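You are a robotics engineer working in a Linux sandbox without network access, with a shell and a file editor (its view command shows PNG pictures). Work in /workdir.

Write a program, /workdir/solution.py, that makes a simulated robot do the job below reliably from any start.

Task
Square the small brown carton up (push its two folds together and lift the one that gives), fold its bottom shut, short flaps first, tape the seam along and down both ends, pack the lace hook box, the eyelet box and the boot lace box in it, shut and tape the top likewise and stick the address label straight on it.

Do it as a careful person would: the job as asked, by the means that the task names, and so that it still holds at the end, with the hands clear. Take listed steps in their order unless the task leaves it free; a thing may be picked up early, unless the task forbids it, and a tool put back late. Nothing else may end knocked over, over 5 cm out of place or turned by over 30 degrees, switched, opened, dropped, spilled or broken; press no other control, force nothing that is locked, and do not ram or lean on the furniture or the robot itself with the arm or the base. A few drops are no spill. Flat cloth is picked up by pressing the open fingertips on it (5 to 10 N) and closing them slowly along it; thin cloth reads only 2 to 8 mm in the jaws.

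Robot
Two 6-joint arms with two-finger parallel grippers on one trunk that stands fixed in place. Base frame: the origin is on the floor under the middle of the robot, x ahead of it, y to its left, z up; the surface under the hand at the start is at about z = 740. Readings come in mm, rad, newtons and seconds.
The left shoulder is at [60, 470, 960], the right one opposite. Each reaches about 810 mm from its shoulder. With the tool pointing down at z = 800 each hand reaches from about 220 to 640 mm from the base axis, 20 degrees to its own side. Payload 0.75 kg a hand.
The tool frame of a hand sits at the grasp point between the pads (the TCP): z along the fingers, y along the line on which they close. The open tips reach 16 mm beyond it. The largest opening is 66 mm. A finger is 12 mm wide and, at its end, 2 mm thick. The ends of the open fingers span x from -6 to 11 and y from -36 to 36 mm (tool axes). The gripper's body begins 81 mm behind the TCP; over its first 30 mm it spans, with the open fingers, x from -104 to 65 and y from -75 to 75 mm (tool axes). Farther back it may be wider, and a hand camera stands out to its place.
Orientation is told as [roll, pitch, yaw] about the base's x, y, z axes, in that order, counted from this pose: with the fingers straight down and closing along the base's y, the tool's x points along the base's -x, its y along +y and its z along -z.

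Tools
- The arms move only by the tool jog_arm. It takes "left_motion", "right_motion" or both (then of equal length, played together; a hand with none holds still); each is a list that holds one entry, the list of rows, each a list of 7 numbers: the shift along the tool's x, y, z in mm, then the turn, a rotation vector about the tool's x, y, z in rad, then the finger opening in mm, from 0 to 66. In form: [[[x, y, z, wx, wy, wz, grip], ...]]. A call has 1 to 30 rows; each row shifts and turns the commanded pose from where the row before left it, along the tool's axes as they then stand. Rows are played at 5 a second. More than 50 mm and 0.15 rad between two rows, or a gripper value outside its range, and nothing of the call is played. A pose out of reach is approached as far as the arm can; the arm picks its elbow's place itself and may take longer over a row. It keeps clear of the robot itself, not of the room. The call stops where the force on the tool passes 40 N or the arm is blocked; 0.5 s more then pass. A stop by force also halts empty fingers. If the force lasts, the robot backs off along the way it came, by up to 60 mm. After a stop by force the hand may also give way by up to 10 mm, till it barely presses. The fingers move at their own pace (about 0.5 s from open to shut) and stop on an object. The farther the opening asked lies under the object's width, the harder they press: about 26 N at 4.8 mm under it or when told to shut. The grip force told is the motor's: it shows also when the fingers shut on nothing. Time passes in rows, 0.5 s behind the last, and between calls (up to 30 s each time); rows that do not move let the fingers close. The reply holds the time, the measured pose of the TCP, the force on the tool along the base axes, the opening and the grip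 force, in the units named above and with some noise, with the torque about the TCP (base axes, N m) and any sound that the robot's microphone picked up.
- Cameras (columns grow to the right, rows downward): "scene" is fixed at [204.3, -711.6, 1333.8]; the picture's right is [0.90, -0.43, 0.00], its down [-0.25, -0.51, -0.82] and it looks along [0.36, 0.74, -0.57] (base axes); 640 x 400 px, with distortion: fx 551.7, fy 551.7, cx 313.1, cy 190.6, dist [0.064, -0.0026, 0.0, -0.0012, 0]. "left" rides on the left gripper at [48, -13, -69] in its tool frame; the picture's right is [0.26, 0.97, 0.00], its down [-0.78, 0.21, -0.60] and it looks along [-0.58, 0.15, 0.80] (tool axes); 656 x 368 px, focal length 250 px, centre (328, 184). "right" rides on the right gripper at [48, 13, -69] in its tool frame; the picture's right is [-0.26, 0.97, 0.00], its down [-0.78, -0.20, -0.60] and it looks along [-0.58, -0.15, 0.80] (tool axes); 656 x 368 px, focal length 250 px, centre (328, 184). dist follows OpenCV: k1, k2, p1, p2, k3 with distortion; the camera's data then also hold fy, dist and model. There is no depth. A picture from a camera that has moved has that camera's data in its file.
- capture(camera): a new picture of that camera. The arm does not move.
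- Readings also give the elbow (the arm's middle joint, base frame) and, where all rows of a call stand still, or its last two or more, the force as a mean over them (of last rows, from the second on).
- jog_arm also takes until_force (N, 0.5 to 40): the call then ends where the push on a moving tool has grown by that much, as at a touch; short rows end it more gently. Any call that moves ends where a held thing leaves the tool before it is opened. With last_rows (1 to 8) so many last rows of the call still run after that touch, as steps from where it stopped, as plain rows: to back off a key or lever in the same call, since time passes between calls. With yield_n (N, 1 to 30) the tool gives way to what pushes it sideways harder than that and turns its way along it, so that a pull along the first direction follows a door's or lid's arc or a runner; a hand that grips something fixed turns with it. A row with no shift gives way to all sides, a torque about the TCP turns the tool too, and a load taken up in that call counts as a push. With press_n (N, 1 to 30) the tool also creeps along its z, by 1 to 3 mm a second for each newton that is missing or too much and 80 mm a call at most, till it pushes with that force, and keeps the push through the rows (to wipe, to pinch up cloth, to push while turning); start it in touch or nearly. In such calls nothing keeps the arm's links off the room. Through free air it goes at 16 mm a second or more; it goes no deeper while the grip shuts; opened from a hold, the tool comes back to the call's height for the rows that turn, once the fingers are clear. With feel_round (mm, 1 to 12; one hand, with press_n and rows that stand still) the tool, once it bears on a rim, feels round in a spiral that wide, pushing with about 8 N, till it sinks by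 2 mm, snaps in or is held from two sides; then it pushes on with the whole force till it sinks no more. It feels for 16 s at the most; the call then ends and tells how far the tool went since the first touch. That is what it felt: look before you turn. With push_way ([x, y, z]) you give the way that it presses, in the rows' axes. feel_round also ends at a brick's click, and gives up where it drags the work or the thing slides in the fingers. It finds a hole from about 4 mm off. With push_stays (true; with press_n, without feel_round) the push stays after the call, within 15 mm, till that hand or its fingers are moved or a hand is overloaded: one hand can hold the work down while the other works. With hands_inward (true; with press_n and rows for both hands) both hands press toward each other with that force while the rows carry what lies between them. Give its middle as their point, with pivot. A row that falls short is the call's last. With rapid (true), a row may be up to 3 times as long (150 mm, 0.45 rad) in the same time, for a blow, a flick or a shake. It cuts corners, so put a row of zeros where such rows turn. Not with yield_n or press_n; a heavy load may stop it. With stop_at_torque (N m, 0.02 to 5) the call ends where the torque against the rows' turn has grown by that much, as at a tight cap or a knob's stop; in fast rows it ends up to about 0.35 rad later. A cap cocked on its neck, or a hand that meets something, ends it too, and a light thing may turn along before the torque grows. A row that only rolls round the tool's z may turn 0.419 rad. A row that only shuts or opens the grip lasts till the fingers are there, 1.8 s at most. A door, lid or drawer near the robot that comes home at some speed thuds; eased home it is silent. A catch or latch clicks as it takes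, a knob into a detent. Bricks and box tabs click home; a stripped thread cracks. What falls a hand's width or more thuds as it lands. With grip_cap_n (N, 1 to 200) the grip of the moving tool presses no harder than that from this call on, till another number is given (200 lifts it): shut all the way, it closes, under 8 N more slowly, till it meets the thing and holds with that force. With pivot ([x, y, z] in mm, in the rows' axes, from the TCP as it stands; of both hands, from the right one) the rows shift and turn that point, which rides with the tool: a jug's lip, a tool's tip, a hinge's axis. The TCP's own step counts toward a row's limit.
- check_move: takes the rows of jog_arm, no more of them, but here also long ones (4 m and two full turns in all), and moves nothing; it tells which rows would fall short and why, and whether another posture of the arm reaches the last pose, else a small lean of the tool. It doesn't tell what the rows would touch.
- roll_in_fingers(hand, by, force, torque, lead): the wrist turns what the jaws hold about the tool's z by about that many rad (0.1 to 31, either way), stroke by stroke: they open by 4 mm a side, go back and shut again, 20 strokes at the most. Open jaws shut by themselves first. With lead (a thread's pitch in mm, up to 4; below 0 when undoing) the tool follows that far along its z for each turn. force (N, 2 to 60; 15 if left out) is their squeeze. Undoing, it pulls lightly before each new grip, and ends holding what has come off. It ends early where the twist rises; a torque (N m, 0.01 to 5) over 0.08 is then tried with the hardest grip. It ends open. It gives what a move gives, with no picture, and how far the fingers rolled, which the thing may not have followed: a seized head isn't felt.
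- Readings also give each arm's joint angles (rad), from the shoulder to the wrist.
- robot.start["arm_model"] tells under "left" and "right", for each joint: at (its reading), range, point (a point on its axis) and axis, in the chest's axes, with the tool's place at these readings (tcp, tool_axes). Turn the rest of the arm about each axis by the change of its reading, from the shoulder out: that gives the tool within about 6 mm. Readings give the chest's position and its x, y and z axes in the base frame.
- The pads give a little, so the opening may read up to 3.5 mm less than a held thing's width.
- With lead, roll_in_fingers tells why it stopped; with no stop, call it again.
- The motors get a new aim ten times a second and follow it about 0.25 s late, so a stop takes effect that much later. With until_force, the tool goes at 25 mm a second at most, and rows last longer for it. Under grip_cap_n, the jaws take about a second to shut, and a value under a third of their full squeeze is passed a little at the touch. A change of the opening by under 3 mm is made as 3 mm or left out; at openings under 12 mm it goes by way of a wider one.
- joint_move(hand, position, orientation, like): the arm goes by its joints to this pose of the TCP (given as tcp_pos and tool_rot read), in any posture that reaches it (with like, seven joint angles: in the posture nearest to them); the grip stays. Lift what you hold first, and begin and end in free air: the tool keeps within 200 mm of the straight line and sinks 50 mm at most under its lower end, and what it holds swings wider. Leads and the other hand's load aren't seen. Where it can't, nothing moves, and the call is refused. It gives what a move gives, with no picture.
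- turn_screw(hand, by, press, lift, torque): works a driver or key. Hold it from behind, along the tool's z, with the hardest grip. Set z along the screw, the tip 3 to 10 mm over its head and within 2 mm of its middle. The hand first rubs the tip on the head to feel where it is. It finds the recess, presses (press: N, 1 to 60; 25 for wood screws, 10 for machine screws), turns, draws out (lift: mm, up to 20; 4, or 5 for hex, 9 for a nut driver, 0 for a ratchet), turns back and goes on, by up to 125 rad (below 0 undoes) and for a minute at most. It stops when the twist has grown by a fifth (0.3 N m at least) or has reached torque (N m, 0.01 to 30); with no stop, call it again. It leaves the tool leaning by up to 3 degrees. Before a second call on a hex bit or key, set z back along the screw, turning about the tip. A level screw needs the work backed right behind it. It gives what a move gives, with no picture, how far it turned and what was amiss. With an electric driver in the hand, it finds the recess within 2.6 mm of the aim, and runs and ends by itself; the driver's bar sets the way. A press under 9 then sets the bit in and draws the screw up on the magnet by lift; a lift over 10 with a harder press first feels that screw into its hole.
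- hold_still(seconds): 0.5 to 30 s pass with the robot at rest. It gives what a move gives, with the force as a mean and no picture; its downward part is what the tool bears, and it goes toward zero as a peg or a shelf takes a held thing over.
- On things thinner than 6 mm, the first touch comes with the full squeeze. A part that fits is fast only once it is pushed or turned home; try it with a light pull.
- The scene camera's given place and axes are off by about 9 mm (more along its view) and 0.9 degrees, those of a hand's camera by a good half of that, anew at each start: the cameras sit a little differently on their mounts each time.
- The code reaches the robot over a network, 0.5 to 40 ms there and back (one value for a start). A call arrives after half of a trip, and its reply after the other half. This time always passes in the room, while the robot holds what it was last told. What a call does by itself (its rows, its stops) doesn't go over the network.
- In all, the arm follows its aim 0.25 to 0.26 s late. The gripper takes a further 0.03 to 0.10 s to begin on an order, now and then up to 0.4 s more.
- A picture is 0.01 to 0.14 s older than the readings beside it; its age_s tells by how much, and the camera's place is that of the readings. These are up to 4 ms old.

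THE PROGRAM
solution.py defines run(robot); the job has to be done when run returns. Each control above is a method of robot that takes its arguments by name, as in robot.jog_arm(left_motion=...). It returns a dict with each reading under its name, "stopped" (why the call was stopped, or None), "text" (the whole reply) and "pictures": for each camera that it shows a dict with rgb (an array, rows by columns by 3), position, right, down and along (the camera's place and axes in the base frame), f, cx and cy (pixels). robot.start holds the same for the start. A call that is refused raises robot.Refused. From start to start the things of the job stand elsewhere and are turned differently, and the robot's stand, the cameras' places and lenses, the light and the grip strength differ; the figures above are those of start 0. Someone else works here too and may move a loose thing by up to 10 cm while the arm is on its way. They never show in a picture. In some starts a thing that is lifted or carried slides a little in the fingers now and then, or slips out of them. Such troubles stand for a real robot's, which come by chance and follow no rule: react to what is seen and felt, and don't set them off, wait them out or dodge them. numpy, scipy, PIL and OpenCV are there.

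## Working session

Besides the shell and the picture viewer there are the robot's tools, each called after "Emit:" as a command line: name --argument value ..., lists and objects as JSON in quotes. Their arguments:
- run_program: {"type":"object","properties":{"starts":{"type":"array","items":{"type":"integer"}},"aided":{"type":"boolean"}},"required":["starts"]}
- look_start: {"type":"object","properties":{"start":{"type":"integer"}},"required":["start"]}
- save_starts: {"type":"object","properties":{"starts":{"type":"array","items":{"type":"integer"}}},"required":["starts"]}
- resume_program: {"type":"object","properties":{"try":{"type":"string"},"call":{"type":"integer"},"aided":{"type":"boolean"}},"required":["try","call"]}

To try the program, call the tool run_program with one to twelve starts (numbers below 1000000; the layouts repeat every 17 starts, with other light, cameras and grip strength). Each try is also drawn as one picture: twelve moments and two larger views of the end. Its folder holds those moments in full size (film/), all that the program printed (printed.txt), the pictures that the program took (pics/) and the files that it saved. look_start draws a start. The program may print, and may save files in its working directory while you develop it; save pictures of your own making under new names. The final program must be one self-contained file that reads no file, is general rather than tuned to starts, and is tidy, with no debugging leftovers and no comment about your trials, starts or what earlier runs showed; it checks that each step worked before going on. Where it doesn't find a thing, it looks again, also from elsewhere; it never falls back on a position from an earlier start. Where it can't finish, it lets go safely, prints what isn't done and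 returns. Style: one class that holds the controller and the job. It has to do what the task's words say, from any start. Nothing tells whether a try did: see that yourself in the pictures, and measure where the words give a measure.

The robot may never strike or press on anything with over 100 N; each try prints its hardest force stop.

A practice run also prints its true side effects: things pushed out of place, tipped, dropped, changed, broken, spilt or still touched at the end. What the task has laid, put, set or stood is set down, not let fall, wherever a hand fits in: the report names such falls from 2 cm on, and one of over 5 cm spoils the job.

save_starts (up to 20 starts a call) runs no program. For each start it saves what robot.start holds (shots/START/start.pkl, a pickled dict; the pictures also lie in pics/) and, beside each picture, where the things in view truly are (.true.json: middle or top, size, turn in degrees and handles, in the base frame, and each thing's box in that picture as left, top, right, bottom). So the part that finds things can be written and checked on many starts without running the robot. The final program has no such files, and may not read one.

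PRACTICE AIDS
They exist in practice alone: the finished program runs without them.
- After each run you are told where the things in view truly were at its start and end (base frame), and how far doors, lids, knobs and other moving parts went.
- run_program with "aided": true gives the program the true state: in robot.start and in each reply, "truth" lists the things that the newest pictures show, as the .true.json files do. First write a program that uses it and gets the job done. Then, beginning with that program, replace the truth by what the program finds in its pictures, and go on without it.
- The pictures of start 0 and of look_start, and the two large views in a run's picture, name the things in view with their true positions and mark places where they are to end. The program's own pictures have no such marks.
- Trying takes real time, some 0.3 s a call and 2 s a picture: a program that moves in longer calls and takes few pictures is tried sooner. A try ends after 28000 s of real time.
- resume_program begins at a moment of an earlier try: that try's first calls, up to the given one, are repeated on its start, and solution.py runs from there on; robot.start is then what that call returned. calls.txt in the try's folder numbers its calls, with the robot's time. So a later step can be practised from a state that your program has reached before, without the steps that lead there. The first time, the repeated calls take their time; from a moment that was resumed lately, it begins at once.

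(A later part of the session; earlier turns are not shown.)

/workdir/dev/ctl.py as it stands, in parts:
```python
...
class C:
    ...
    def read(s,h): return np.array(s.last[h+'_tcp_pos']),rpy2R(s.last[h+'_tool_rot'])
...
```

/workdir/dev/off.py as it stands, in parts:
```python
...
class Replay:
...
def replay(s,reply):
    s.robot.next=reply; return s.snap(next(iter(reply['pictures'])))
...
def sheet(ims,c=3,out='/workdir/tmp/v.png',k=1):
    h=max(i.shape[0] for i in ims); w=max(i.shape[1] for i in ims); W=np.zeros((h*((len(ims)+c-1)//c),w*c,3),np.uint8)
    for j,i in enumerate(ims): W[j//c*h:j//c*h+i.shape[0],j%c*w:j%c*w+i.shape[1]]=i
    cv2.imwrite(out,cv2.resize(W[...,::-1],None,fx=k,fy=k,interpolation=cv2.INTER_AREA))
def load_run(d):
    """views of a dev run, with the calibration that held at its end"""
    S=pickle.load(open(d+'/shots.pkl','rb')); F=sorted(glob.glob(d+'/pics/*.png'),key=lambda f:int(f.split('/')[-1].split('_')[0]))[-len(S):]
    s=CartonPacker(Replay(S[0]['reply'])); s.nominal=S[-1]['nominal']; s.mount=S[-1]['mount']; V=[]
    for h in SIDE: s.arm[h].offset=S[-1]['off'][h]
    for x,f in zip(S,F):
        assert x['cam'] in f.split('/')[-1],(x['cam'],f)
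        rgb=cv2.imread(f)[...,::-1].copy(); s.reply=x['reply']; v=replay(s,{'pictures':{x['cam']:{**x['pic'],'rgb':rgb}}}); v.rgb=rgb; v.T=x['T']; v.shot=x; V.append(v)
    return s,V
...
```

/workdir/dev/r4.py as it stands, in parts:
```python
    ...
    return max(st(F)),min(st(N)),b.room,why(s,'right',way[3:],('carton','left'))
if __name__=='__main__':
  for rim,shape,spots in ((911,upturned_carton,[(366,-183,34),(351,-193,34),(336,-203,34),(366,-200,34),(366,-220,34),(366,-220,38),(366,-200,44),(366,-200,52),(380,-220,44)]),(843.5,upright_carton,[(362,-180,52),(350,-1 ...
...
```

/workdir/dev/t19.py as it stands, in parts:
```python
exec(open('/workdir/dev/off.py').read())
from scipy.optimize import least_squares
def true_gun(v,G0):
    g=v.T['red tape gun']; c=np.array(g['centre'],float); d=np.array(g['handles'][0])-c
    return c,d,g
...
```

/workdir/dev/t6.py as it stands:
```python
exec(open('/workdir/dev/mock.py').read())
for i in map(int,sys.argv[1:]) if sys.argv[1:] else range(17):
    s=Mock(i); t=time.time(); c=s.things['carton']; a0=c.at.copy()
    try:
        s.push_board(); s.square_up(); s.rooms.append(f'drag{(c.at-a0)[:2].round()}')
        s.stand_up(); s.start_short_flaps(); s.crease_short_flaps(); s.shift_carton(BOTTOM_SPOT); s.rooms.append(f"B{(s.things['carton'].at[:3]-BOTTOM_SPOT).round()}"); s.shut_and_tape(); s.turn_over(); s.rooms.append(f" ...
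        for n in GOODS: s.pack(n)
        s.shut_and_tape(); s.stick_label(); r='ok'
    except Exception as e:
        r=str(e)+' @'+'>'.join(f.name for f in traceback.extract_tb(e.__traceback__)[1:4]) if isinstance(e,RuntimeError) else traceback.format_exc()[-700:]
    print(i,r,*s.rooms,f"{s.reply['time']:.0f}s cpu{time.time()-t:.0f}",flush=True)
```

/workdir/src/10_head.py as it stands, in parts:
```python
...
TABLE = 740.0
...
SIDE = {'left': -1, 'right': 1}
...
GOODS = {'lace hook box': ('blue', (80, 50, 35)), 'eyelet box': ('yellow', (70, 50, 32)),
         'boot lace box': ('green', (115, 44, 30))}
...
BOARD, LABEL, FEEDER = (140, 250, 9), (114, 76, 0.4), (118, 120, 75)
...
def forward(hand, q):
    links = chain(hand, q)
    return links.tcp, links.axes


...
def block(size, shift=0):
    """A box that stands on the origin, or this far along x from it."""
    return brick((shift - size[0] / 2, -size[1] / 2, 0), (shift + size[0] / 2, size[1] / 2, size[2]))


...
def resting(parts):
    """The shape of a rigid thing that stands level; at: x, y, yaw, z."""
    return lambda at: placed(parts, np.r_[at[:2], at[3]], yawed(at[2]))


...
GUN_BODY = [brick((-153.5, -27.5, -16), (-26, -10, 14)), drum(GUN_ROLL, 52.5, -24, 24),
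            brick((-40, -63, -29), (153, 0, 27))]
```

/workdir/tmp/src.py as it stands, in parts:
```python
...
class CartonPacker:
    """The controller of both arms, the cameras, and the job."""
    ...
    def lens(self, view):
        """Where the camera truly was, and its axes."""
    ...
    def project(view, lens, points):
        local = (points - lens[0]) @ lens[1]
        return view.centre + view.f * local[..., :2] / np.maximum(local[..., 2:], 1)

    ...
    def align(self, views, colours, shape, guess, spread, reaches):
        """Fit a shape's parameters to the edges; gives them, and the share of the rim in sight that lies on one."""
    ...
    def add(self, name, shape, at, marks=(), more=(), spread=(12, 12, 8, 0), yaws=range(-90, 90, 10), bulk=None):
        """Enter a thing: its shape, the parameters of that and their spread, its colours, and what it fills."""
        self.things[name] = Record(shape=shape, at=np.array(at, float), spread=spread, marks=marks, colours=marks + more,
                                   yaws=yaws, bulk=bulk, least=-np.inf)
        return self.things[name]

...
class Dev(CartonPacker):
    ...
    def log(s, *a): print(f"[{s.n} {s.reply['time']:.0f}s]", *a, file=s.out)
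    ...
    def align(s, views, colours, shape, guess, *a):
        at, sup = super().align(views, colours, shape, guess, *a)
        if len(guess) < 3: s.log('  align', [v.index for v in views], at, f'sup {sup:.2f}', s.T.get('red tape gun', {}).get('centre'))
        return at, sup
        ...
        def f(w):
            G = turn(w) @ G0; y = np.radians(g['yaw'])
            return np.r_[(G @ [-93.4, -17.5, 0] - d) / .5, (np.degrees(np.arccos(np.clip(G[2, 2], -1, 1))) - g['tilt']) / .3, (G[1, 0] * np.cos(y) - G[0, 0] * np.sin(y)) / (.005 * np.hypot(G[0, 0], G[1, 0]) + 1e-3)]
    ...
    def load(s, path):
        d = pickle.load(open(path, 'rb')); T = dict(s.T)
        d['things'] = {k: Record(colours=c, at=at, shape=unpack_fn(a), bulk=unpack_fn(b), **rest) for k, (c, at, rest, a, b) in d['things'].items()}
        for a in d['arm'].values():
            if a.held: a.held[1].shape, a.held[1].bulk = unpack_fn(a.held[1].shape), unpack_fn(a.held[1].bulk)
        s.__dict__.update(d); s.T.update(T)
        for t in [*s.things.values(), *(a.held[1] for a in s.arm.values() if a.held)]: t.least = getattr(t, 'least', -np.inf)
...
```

View /workdir/tmp/v.png

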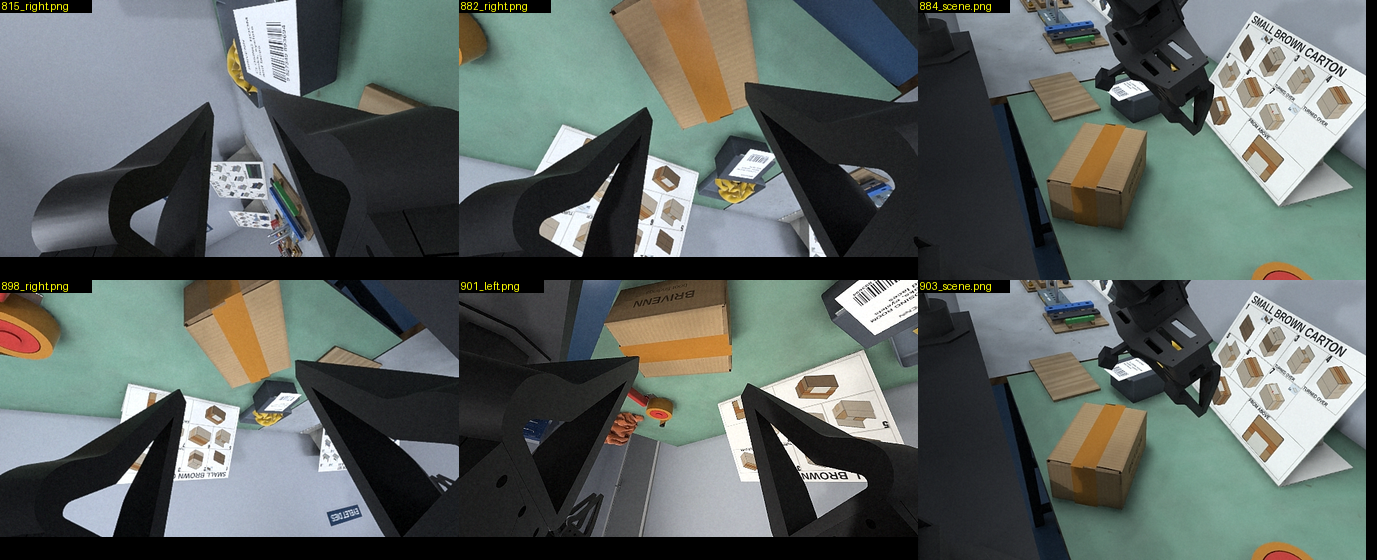

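```bash
cd /workdir; for r in 101 103 104 116 117; do echo == $r; awk '/===== label/{n++} n>=1' runs/090_start$r/log.txt | grep -E "measure label|!!|choose.*\([0-9]+, 2[08], |fingers|:175[0345] " | sed -E "s/ +/ /g; s/TRUE \[ 3[0-9][0-9].*//; s/^\[([0-9]+) [0-9]+s\]/\1/; s/from.*to/to/; s/ F\[[^]]*\]//g" | cut -c1-150; done | grep -v "L tip.*R tip"
```

```text
== 101
737 choose left (30, 20, -90) room 23 [ 68. 57. 58. 111. -87. 26.] 0.0s
741 measure label [107] to [532.7 90.1 -1.2 815. ] sup 0.83 sh 0.95 TRUE [534.0, 87.0, 815.0] -91.0 tilt 0
744 .stick_label:1750 L tip[487.8 69.7 813.8] m[1.5 0.6 -1.2] 
748 .fingers:487 L tip[486.5 68.8 823.2] m[0.3 -0.2 8.2] 
749 .stick_label:1753 L tip[470.3 69.3 830.1] m[-1 -0.1 0.1] 
750 .stick_label:1754 L tip[434.6 70.5 874 ] m[-1.7 0.4 -1 ] 
751 .stick_label:1755 L tip[434.2 69.9 964.1] m[-2.1 -0.2 -0.9] 
807 measure label [108, 109] to [ 365.7 -203.1 45.3 847. ] sup 1.00 sh 0.96 TRUE [365.0, -205.0, 845.0] 135.0 tilt 0
== 103
766 choose left (40, 28, 90) room 17 [ 64. 56. 54. -56. 100. 28.] 0.0s
768 measure label [108] to [501.9 173.2 10. 815. ] sup 0.56 sh 0.99 TRUE [506.0, 170.0, 815.0] -81.0 tilt 0
770 .stick_label:1750 L tip[462.4 143.8 813.3] m[2 0.3 -1.7] 
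772 .fingers:487 L tip[462.9 143 827.6] m[2.5 -0.5 12.6] 
773 .stick_label:1753 L tip[445 142.5 830.3] m[-0.7 1.6 0.3] 
774 .stick_label:1754 L tip[409.5 135.8 874.7] m[-1.7 1 -0.3] 
775 .stick_label:1755 L tip[410 134.3 965.4] m[-1.2 -0.6 0.4] 
778 !! jog_arm ['left hand out of reach, approached as far as the arm can: row 4 (row 4: joint 4 at its end (1 is at the shoulder); short by 10.0 mm a
781 !! jog_arm ['left hand out of reach, approached as far as the arm can: row 1 (row 1: joint 4 at its end (1 is at the shoulder); short by 16.0 mm a
841 measure label [109, 110] to [ 362.8 -159.4 53.1 847. ] sup 0.96 sh 0.97 TRUE [365.0, -160.0, 845.0] 143.0 tilt 1
== 104
719 choose right (0, 20, -90) room 24 [ 72. 53. 66. -83. 58. 22.] 0.0s
722 measure label [99] to [519.8 74.2 7.4 815. ] sup 0.68 sh 0.98 TRUE [516.0, 83.0, 815.0] -82.0 tilt 0
727 .stick_label:1750 R tip[474.2 67.8 817.3] m[-0 -0.5 2.3] w29.4 g0.1 
729 .fingers:487 R tip[474.9 69.3 817.4] m[0.7 1.1 2.4] w2.2 g33.3 
730 .stick_label:1753 R tip[459.1 67 831.1] m[-0.2 0.6 1.1] 
731 .stick_label:1754 R tip[423.9 62.3 874.5] m[-0.7 0.5 -0.5] 
732 .stick_label:1755 R tip[422.9 62.5 966 ] m[-1.7 0.7 1 ] 
791 measure label [100, 101] to [ 390.7 -207.4 47.5 847. ] sup 1.00 sh 0.93 TRUE [393.0, -201.0, 845.0] -42.0 tilt 0
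== 116
674 choose left (40, 28, 90) room 12 [ 63. 60. 46. -57. 100. 24.] 0.0s
676 measure label [94] to [517.7 160.6 9.1 815. ] sup 0.95 sh 0.94 TRUE [522.0, 158.0, 815.0] -82.0 tilt 0
679 .stick_label:1750 L tip[477.2 130 815.6] m[1.5 -1.6 0.6] 
681 .fingers:487 L tip[479.6 132.6 827.7] m[3.9 1 12.7] 
682 .stick_label:1753 L tip[460.2 129.9 830.7] m[-0.7 0.6 0.7] 
683 .stick_label:1754 L tip[426.7 123 875.8] m[0.3 -0.7 0.8] 
684 .stick_label:1755 L tip[425.7 123.5 964.9] m[-0.7 -0.2 -0.1] 
687 !! jog_arm ['left hand out of reach, approached as far as the arm can: row 3 (row 3: joint 4 at its end (1 is at the shoulder); short by 4.0 mm an
746 measure label [95, 96] to [ 353.2 -159.4 56.2 847. ] sup 0.91 sh 0.94 TRUE [354.0, -160.0, 845.0] 146.0 tilt 0
== 117
768 choose right (0, 20, -90) room 32 [ 69. 51. 69. -87. 53. 23.] 0.0s
770 measure label [110] to [534.4 69.6 12.7 815. ] sup 0.86 sh 0.94 TRUE [533.0, 72.0, 815.0] -79.0 tilt 0
774 .stick_label:1750 R tip[488.8 60.1 815.5] m[-0.7 0.6 0.5] 
775 .fingers:487 R tip[489.7 60.8 815.6] m[0.2 1.4 0.6] 
776 .stick_label:1753 R tip[475.3 57.6 830.3] m[0.5 1.4 0.3] 
777 .stick_label:1754 R tip[441.6 50.5 875.8] m[0.9 2 0.8] 
778 .stick_label:1755 R tip[439.3 52.1 966.4] m[-1.4 3.6 1.4] 
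838 measure label [111, 112] to [501.1 3.4 100.8 847. ] sup 0.29 sh 0.54 TRUE [533.0, 72.0, 815.0] -79.0 tilt 0
839 .fingers:487 R tip[378.2 -471.4 1098.4] m[-3 -1.4 -1.3] 
842 .fingers:487 L tip[377.8 470.6 1097.6] m[-3.3 0.6 -2.1] 
845 .fingers:487 R tip[380.8 -472.2 1097 ] m[-0.3 -2.2 -2.6] 
848 .fingers:487 L tip[380.8 470 1098.3] m[-0.3 -0 -1.4] 
857 choose right (0, 20, -90) room 32 [ 68. 49. 75. -90. 51. 27.] 0.0s
859 measure label [116] to [533.8 71.4 10.8 815. ] sup 0.74 sh 0.92 TRUE [533.0, 72.0, 815.0] -79.0 tilt 0
863 .stick_label:1750 R tip[488.6 63.7 815.2] m[-0 1 0.2] 
864 .fingers:487 R tip[489.5 64.1 814.2] m[0.9 1.3 -0.8] 
865 .stick_label:1753 R tip[474.5 61.8 830.4] m[0.6 1.9 0.4] 
866 .stick_label:1754 R tip[439.1 54.9 876.8] m[-0.5 1.6 1.8] 
867 .stick_label:1755 R tip[437.2 56 968.2] m[-2.3 2.7 3.2] 
923 measure label [117, 118] to [525.6 -7.2 99.7 847. ] sup 0.15 sh 0.47 TRUE [533.0, 72.0, 815.0] -79.0 tilt 0
924 .fingers:487 R tip[379.8 -471.6 1098.6] m[-1.4 -1.6 -1 ] 
927 .fingers:487 L tip[378.7 465.2 1099 ] m[-2.5 -4.8 -0.7] 
930 .fingers:487 R tip[381.3 -474.2 1100.3] m[0.1 -4.2 0.6] 
933 .fingers:487 L tip[380.4 468.1 1097.9] m[-0.8 -1.9 -1.8] 
942 choose right (0, 20, -90) room 34 [ 69. 50. 71. -88. 53. 25.] 0.0s
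944 measure label [122] to [534.6 68.5 11.6 815. ] sup 0.98 sh 0.97 TRUE [533.0, 72.0, 815.0] -79.0 tilt 0
947 .stick_label:1750 R tip[489.8 57.7 813.3] m[0.2 -1.6 -1.7] 
951 .fingers:487 R tip[489.6 59.4 818.8] m[0.1 0.1 3.8] 
952 .stick_label:1753 R tip[475.7 56.5 833.9] m[0.8 0.2 3.9] 
953 .stick_label:1754 R tip[441.4 49.1 880.4] m[0.8 -0.1 5.4] 
954 .stick_label:1755 R tip[439.5 47.6 969 ] m[-1.1 -1.6 4 ] 
1010 measure label [123, 124] to [530.9 -31.5 100.6 847. ] sup 0.10 sh 0.27 TRUE [533.0, 72.0, 815.0] -79.0 tilt 0
1011 .fingers:487 R tip[379.3 -468.1 1098.1] m[-1.9 1.9 -1.5] 
1014 .fingers:487 L tip[378.6 468.7 1098.7] m[-2.5 -1.3 -0.9] 
1017 .fingers:487 R tip[378.6 -472.7 1098.5] m[-2.6 -2.7 -1.2] 
1020 .fingers:487 L tip[380.8 470.4 1096.9] m[-0.3 0.4 -2.8] 
1029 choose right (30, 28, -90) room 13 [ 54. 34. 98. 40. -17. -123.] 0.0s
1034 measure label [128] to [537.1 69.1 11.3 815. ] sup 0.67 sh 0.93 TRUE [533.0, 72.0, 815.0] -79.0 tilt 0
1039 .stick_label:1750 R tip[496 36.7 814.5] m[-0.4 -1.8 -0.5] 
1041 .fingers:487 R tip[498.3 39 818 ] m[1.9 0.5 3 ] w1.5 g22.4 
1042 .stick_label:1753 R tip[482.8 36.3 832.2] m[1.2 0.8 2.2] 
1043 .stick_label:1754 R tip[447.8 29.1 876.6] m[0.5 0.4 1.6] 
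1048 .fingers:487 L tip[381.5 471.1 1100 ] m[0.4 1.1 0.4] 
1053 .fingers:487 L tip[381.8 471.1 1095.2] m[0.7 1.1 -4.4] 
```

```bash
cd /workdir; cat > dev/t22.py <<'E'
exec(open('/workdir/dev/off.py').read())
import re
def view(s,d,S,F,i):
    x=S[i]; rgb=cv2.imread(F[i])[...,::-1].copy(); s.reply=x['reply']; v=replay(s,{'pictures':{x['cam']:{**x['pic'],'rgb':rgb}}}); v.rgb=rgb; return v
def lazy(d):
    S=pickle.load(open(d+'/shots.pkl','rb')); F=sorted(glob.glob(d+'/pics/*.png'),key=lambda f:int(f.split('/')[-1].split('_')[0]))[-len(S):]
    s=CartonPacker(Replay(S[0]['reply'])); s.nominal=S[-1]['nominal']; s.mount=S[-1]['mount']
    for h in SIDE: s.arm[h].offset=S[-1]['off'][h]
    for i in range(3,32,2): view(s,d,S,F,i)
    return s,S,lambda i:view(s,d,S,F,i)
def things(s):
    for name,(colour,size) in GOODS.items(): s.add(name,resting([block(size)]),(400,0,0,TABLE+BOARD[2]),(colour,'white'))
    s.add('label',resting([block(LABEL)]),(400,0,0,815),('white',)); s.add('tape gun',resting(GUN_BODY[:2]),(400,0,0,769),('red','amber'),('cloth',))
if __name__=='__main__':
  for d in sorted(glob.glob('/workdir/runs/090_start*')):
    s,S,V=lazy(d); things(s); out=[]
    for l in open(d+'/log.txt'):
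        m=re.search(r'measure (label|tape gun|\w+ \w*\s?box) \[(\d+)\] from \[([^]]*)\] to \[([^]]*)\].*TRUE \[([^]]*)\]',l)
        if not m: continue
        at=np.array(m[4].split(),float); tr=np.array(m[5].split(','),float)
        if at[1]<-120 and m[1]!='tape gun': continue
        t=s.things[m[1]]; v=V(int(m[2])); a,sup=s.align([v],t.colours,t.shape,at,(12,12,8,12),(7,4,3))
        out.append(f"{m[1][:4]}/{v.camera[0]} dz{a[3]-at[3]:.0f} ({sup:.1f})")
    print(d[-3:],' | '.join(out))
E
python3 dev/t22.py
```

```text
101 tape/r dz-5 (0.8) | lace/l dz-1 (1.0) | lace/r dz-1 (1.0) | eyel/r dz-5 (1.0) | boot/l dz-4 (0.9) | boot/r dz-6 (1.0) | boot/r dz-6 (1.0) | tape/r dz-5 (0.8) | labe/l dz-3 (0.9)
102 tape/r dz-7 (0.8) | tape/r dz-7 (0.8) | tape/r dz-7 (0.8)
103 tape/r dz-1 (0.7) | tape/r dz-1 (0.7) | lace/l dz0 (1.0) | lace/r dz2 (1.0) | eyel/l dz-2 (1.0) | eyel/r dz-1 (1.0) | boot/l dz-2 (1.0) | boot/r dz-1 (1.0) | tape/r dz-0 (0.7) | labe/l dz4 (0.9)
104 tape/r dz-3 (0.8) | lace/l dz1 (1.0) | lace/r dz-1 (1.0) | eyel/l dz-1 (1.0) | eyel/r dz-3 (1.0) | boot/l dz-1 (0.7) | boot/r dz-2 (1.0) | boot/r dz-2 (0.7) | tape/r dz-3 (0.8) | labe/r dz3 (0.9)
105 tape/r dz-0 (0.6) | lace/l dz-1 (1.0) | lace/r dz5 (1.0) | eyel/l dz-4 (1.0) | eyel/r dz2 (1.0) | boot/l dz-3 (1.0) | boot/r dz3 (1.0)
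107 tape/r dz-4 (0.9) | tape/r dz-3 (1.0)
109 tape/r dz-4 (0.9)
111 tape/r dz-5 (0.8) | lace/l dz1 (1.0) | lace/r dz-4 (1.0) | eyel/l dz-2 (1.0) | eyel/r dz-6 (1.0) | boot/l dz-2 (1.0) | boot/r dz-7 (1.0) | boot/r dz-7 (1.0) | boot/r dz-6 (1.0) | boot/r dz-8 (1.0) | tape/r dz-5 (0.8)
113 tape/r dz-4 (0.8) | lace/l dz-1 (1.0) | lace/r dz1 (1.0) | eyel/l dz-4 (1.0) | eyel/r dz-2 (1.0) | boot/l dz-5 (1.0) | boot/r dz-2 (1.0)
115 tape/r dz-5 (0.8) | lace/l dz-1 (1.0) | lace/r dz0 (1.0) | eyel/l dz-3 (1.0) | eyel/r dz-2 (1.0) | boot/l dz-2 (1.0) | boot/r dz-2 (1.0)
116 tape/r dz-4 (0.8) | lace/r dz-1 (1.0) | eyel/l dz-0 (1.0) | eyel/r dz-3 (1.0) | boot/l dz-1 (1.0) | boot/r dz-3 (1.0) | tape/r dz-4 (0.8) | labe/l dz0 (0.9)
117 tape/r dz-5 (0.8) | lace/l dz1 (1.0) | lace/r dz-2 (1.0) | lace/r dz-3 (1.0) | lace/r dz-2 (1.0) | eyel/l dz-2 (1.0) | eyel/r dz-4 (1.0) | boot/l dz-2 (1.0) | boot/r dz-4 (1.0) | tape/r dz-4 (0.8) | labe/r dz-3 (0.9) | labe/r dz-3 (0.9) | labe/r dz-2 (1.0) | labe/r dz-4 (0.9)
```

```bash
cd /workdir; for r in 101 103 104 116 117; do awk '/===== label/{n++} n>=1' runs/090_start$r/log.txt | grep -A7 -E ":1750 " | grep -E ":1750|settle|fingers|:1753" | sed -E "s/ +/ /g; s/TRUE \[ 3[0-9][0-9].*//; s/^\[([0-9]+) [0-9]+s\]/\1/" | cut -c1-150 | head -5; done; python3 - <<'E'
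import pickle,numpy as np
np.set_printoptions(precision=1,suppress=True,linewidth=200)
for r in (101,103,104,116,117):
    S=pickle.load(open(f'/workdir/runs/090_start{r}/shots.pkl','rb')); x=S[-1]
    print(r,{h:(x['mount'][h],np.degrees(x['off'][h])) for h in ('left','right')})
E
cat > dev/t23.py <<'E'
exec(open('/workdir/dev/t22.py').read().split("if __name__")[0])
ims=[]
for r,i in ((101,107),(103,108),(104,99),(116,94),(117,110),(117,128)):
    s,S,V=lazy(f'/workdir/runs/090_start{r}'); v=V(i); h=v.camera; P=forward(h,v.q+s.arm[h].offset); w=S[i]['reply'][h+'_width']
    im=v.rgb.copy()
    for y in (-1,1):
        for x in (-2,8):
            p=s.project(v,s.lens(v),P[0]+P[1]@[x,y*w/2,17]); cv2.circle(im,tuple(int(round(c)) for c in p),1,(255,255,0),-1)
    ims.append(cv2.resize(im[60:200,230:430],None,fx=2.2,fy=2.2))
sheet(ims,3)
E
python3 dev/t23.py
```

```text
744 .stick_label:1750 L tip[487.8 69.7 813.8] m[1.5 0.6 -1.2] F[10 -20 -9] 
745 .settle:472 L tip[487.6 69.1 814.1] m[1.3 0.1 -0.9] F[ 7 -13 -8] 
746 .settle:472 L tip[485.4 67.8 815.3] m[-0.8 -1.2 0.3] F[11 -20 -10] 
747 .settle:472 L tip[484.8 68.5 814.8] m[-1.5 -0.6 -0.2] F[10 -20 -9] 
748 .fingers:487 L tip[486.5 68.8 823.2] m[0.3 -0.2 8.2] F[1 -5 -1] 
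770 .stick_label:1750 L tip[462.4 143.8 813.3] m[2 0.3 -1.7] F[10 -19 -8] 
771 .settle:472 L tip[461.2 144.2 814.8] m[0.8 0.6 -0.2] F[12 -20 -8] 
772 .fingers:487 L tip[462.9 143 827.6] m[2.5 -0.5 12.6] F[2 -6 2] 
773 .stick_label:1753 L tip[445 142.5 830.3] m[-0.7 1.6 0.3] F[11 -18 -7] 
727 .stick_label:1750 R tip[474.2 67.8 817.3] m[-0 -0.5 2.3] F[-8 -18 6] w29.4 g0.1 
728 .settle:472 R tip[474.2 69.1 814.7] m[0.1 0.8 -0.3] F[1 6 2] w29.4 g0.0 
729 .fingers:487 R tip[474.9 69.3 817.4] m[0.7 1.1 2.4] F[-4 -4 8] w2.2 g33.3 
730 .stick_label:1753 R tip[459.1 67 831.1] m[-0.2 0.6 1.1] F[10 20 -10] 
737 .settle:472 R tip[357.4 -207.1 960.1] m[-1.6 -0.1 -1.9] F[0 -2 -9] 
679 .stick_label:1750 L tip[477.2 130 815.6] m[1.5 -1.6 0.6] F[12 -22 -8] 
680 .settle:472 L tip[476.7 131.6 815.1] m[0.9 -0.1 0.1] F[13 -22 -7] 
681 .fingers:487 L tip[479.6 132.6 827.7] m[3.9 1 12.7] F[2 -4 -0] 
682 .stick_label:1753 L tip[460.2 129.9 830.7] m[-0.7 0.6 0.7] F[14 -20 -7] 
691 .settle:472 L tip[362.9 -136.9 956.9] m[0.2 0.1 -5.1] F[10 -14 -2] 
774 .stick_label:1750 R tip[488.8 60.1 815.5] m[-0.7 0.6 0.5] F[-9 -16 5] 
775 .fingers:487 R tip[489.7 60.8 815.6] m[0.2 1.4 0.6] F[-8 -14 5] 
776 .stick_label:1753 R tip[475.3 57.6 830.3] m[0.5 1.4 0.3] F[8 17 -9] 
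783 .settle:472 R tip[346.9 -211.8 958.7] m[-1.9 -0.7 -3.3] F[-0 -3 -10] 
784 .settle:472 R tip[351.1 -211.4 963.7] m[2.3 -0.3 1.7] F[0 -2 -6] 
101 {'left': (array([-3.3,  4.6,  6.8, -0.2, -0.4, -0.1]), array([ 1.7,  0.7, -0.5, -6.4,  0.2,  1.5])), 'right': (array([-2.5, -4.7,  9.7, -0. ,  0.1, -0.1]), array([ 0.2,  0.2, -0.2,  1.1, -1. , -4. ]))}
103 {'left': (array([ 0.7,  0.2,  0.4, -0.2, -0.2,  0. ]), array([-1. , -0.6,  0.5,  2.4,  1.6, -0.4])), 'right': (array([ 1.1, -1.1,  8. , -0.2, -0.7, -0.1]), array([-1.4, -0.2, -0.1,  3.2,  1.7, -2.4]))}
104 {'left': (array([ 5.4,  2.1, -8.5, -0. , -0.8, -0. ]), array([ 1. ,  0.5, -0.9,  0. , -1.2,  0.3])), 'right': (array([ 2.6, -3. ,  0.6, -0.1, -0.2, -0. ]), array([-1.1,  0.1, -0.4, -0.6,  3. , -1.2]))}
116 {'left': (array([-1.9,  1.3,  2.4, -0.1,  0.3, -0.1]), array([-0.3,  0.2, -0.4, -0.1,  1.9,  1.6])), 'right': (array([-7.9, -2.4,  9.9,  0.1, -0.1, -0.1]), array([ 0.8,  0.2, -0.3, -1.2,  0.1, -2.6]))}
117 {'left': (array([-0.5, -2.5, -8.2, -0.5,  0.5, -0. ]), array([-0.4, -0.2, -0. ,  0.3, -1.3,  1.4])), 'right': (array([ 2.3, -4.6, -4.7,  0.1, -0.2,  0.1]), array([ 0.1,  0.9, -0.9,  0.2, -2. ,  1.1]))}
```

View /workdir/tmp/v.png

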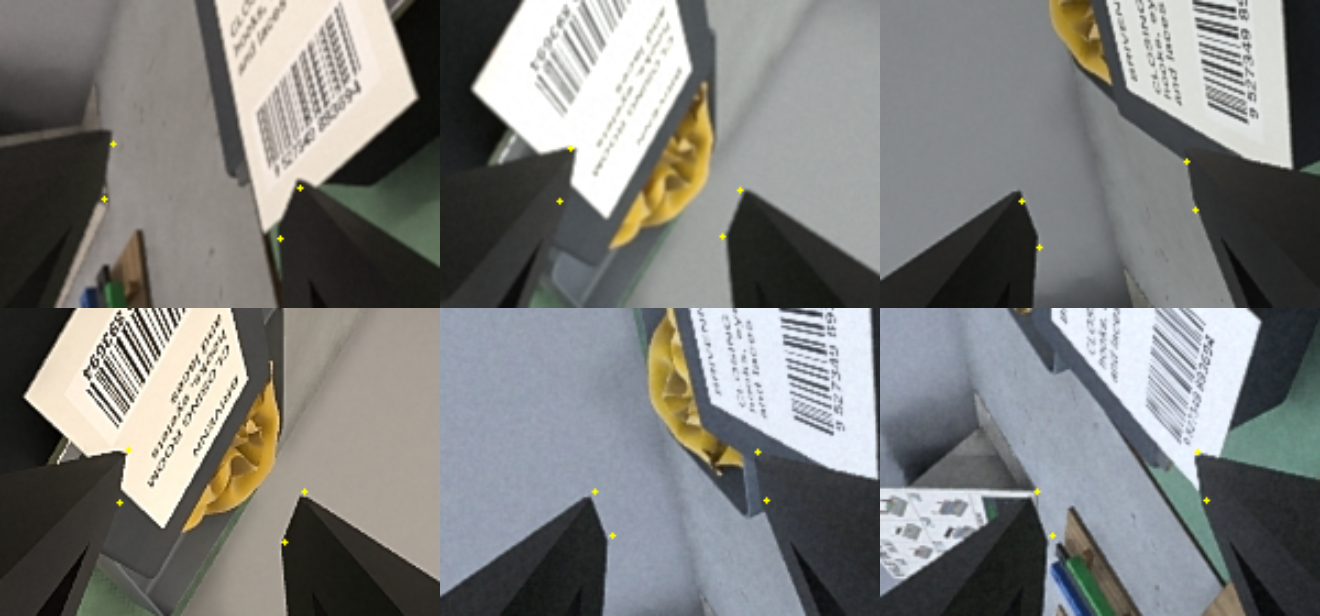

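```bash
cd /workdir; grep -E "^\[104[3-7] " runs/090_start117/log.txt | cut -c1-330; grep -E "^\[47[0-9] |^\[480 " runs/090_start117/log.txt | grep -v settle | sed -E "s/ +/ /g; s/TRUE \[ 3[0-9][0-9].*//" | cut -c1-190; cat dev/mock.py | cut -c1-220; cat dev/mall.sh
```

```text
[1043 1895s]    .stick_label:1754  R tip[447.8 29.1 876.6] m[0.5 0.4 1.6] F[9 10 -8] 
[1043 1895s] TROUBLE label the right arm cannot reach its place @stick_label>nudge>move
[470 908s] .fingers:487 L tip[282.8 -17.8 755 ] m[-0.2 2.2 3 ] F[-1 0 -0] 
[471 910s] .lay_down:1672 L tip[282.8 -20.3 843.2] m[-0.2 -0.3 1.2] F[0 1 -7] 
[472 914s] choose right (0, 66, 20, -4) room 14 [ 74. 30. 88. -27. 58. 88.] 0.0s
[474 920s] measure lace hook box [78] from [280. -20. 0. 740.] to [276.4 -18.4 -0.5 740. ] sup 1.00 sh 0.98 TRUE [270.0, -18.0, 757.0] -90.0 tilt 0
[475 921s] .pick:1631 R tip[300.2 -18.6 786.3] m[-0.4 0.1 -0.9] F[-5 -13 3] w65.4 g0.1 
[476 922s] .pick:1633 R tip[302.5 -14.3 770.9] m[1.9 4.3 8.6] F[-4 -8 14] w64.5 g0.0 
[480 931s] .fingers:487 R tip[302.2 -13.6 771.7] m[1.6 5 9.5] F[-1 2 30] w8.7 g22.3 
[480 931s] TROUBLE pack0 the fingers missed the lace hook box @pack>pick
# kinematic stand-in for the robot: follows rows exactly, pictures are not real
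import pickle,sys,os,numpy as np,glob
os.makedirs('/workdir/tmp/mock',exist_ok=True); os.chdir('/workdir/tmp/mock')
src=''.join(open(f).read() for f in sorted(glob.glob('/workdir/src/[1-8]*.py'))+['/workdir/dev/harness.py']); open('/workdir/tmp/src.py','w').write(src)
exec(compile(src,'/workdir/tmp/src.py','exec'),globals())
sys.path.insert(0,'/workdir/dev'); from lay import L
GUN={0:(494,-461,18),1:(461,-486,11),2:(503,-582,-22),3:(447,-604,14),4:(402,-541,23),5:(472,-548,-10),6:(474,-525,-26),7:(470,-480,0),8:(476,-513,5),9:(497,-546,-19),10:(513,-496,-18),11:(448,-430,0),12:(498,-529,0),13:
FEED={5:(486,167,-101),7:(540,200,-90),16:(540,200,-90)}
class Robot:
    class Refused(Exception): pass
    def __init__(r,i): r.start=pickle.load(open(f'/workdir/shots/{i}/start.pkl','rb')); r.t=0
class Mock(Dev):
    def __init__(s,i):
        super().__init__(Robot(i)); T=L[i]; s.out=open(f'log{i}.txt','w',buffering=1); s.nominal['scene']=(s.robot.start['pictures']['scene']['position'],None); s.rooms=[]
        c=T['small brown carton']; s.add('carton',lying_carton,(*c['centre'][:2],c['yaw'],2),('card',))
        for n,(col,size) in GOODS.items(): s.add(n,resting([block(size)]),(*T[n]['centre'][:2],wrap(T[n]['yaw']+90,180),749),(col,))
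        b=T['goods board']['centre'][:2] if 'goods board' in T else T['eyelet box']['centre'][:2]
        s.add('board',resting([block(BOARD)]),(*b,s.things['eyelet box'].at[2],TABLE),('card',))
        f=(*T['label feeder']['centre'][:2],T['label feeder']['yaw']) if 'label feeder' in T else FEED[i]; y=f[2]+90
        s.add('label',resting([block(LABEL)]),(*(np.r_[f[:2],0]-25*level(y))[:2],y,815),('white',),bulk=resting([block(LABEL), block(FEEDER, 25) - Z * FEEDER[2]]))
        s.add('tape gun',resting(GUN_BODY[:2]),(*GUN[i],769),('red',),bulk=resting(GUN_BODY))
        for h in SIDE: s.park(h)
    def call(s,control,**k):
        s.n+=1; r=dict(s.reply); r['time']+=0.5+0.2*max([len(v[0]) for a,v in k.items() if a.endswith('motion')]+[0])+k.get('seconds',0)
        for h,a in s.arm.items():
            p,R=forward(h,a.goal); r[h+'_tcp_pos']=p; r[h+'_tool_rot']=Rotation.from_matrix(R@DOWN).as_euler('xyz'); r[h+'_joint angles']=np.insert(a.goal,2,0); r[h+'_width']=a.grip
        s.heard+='rip'+' snap'*any('tipped' in f.f_locals for f,_ in traceback.walk_stack(sys._getframe())); r['right_grasp_force']=5; s.reply=r; return r
    def snap(s,c): return None
    def measure(s,views,thing,guess): return np.array(guess,float),1
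    def align(s,v,c,sh,guess,*a): return np.array(guess,float),1
    def share(s,*a): return 1
    def taped(s): return True
    def fingers(s,h,o):
        super().fingers(h,o); f=sys._getframe(1)
        return o or {'carry_by_flap':3,'fetch_gun':21,'pick':GOODS.get(f.f_locals.get('name'),(0,(0,0)))[1][1]}.get(f.f_code.co_name,0)
    def prepare(s,hand,options,ignore=(),opening=None,enough=12):
        f=sys._getframe(1); f=f.f_back if f.f_code.co_name=='reach_for' else f
        seen=[]; b=s.choose(hand,((seen.append(o) or o) for o in options),ignore,opening,enough)
        if b.room<6: s.rooms.append(f"{f.f_code.co_name}:{hand[0]}{b.room:.0f}({why(s,hand,next((p for c,p in seen if c is getattr(b,'choice',0)),seen[0][1]),ignore,opening)})")
        if b.room==-np.inf: raise RuntimeError('unreachable '+f.f_code.co_name+hand)
        s.travel(hand,b.start,opening); return b.choice
    def play(s,**poses):
        try: super().play(**poses)
        except RuntimeError:
            for h,w in poses.items():
                P=inverse(h,w,np.sign(s.arm[h].goal[4])); s.log(h,np.degrees(s.arm[h].goal),'\n',np.degrees(P).round()[::max(1,len(P)//6)],np.degrees(P[-1]),w[-1][0],np.linalg.norm(w[-1][0]-200*w[-1][1][:,2]-shoulder(h))
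            raise
#!/bin/bash
cd /workdir; (python3 dev/t6.py 0 2 4 6 8 10 12 14 16 > tmp/m1.txt &  python3 dev/t6.py 1 3 5 7 9 11 13 15 > tmp/m2.txt; wait); cat tmp/m1.txt tmp/m2.txt | sort -n | cut -c1-${W:-330}
```

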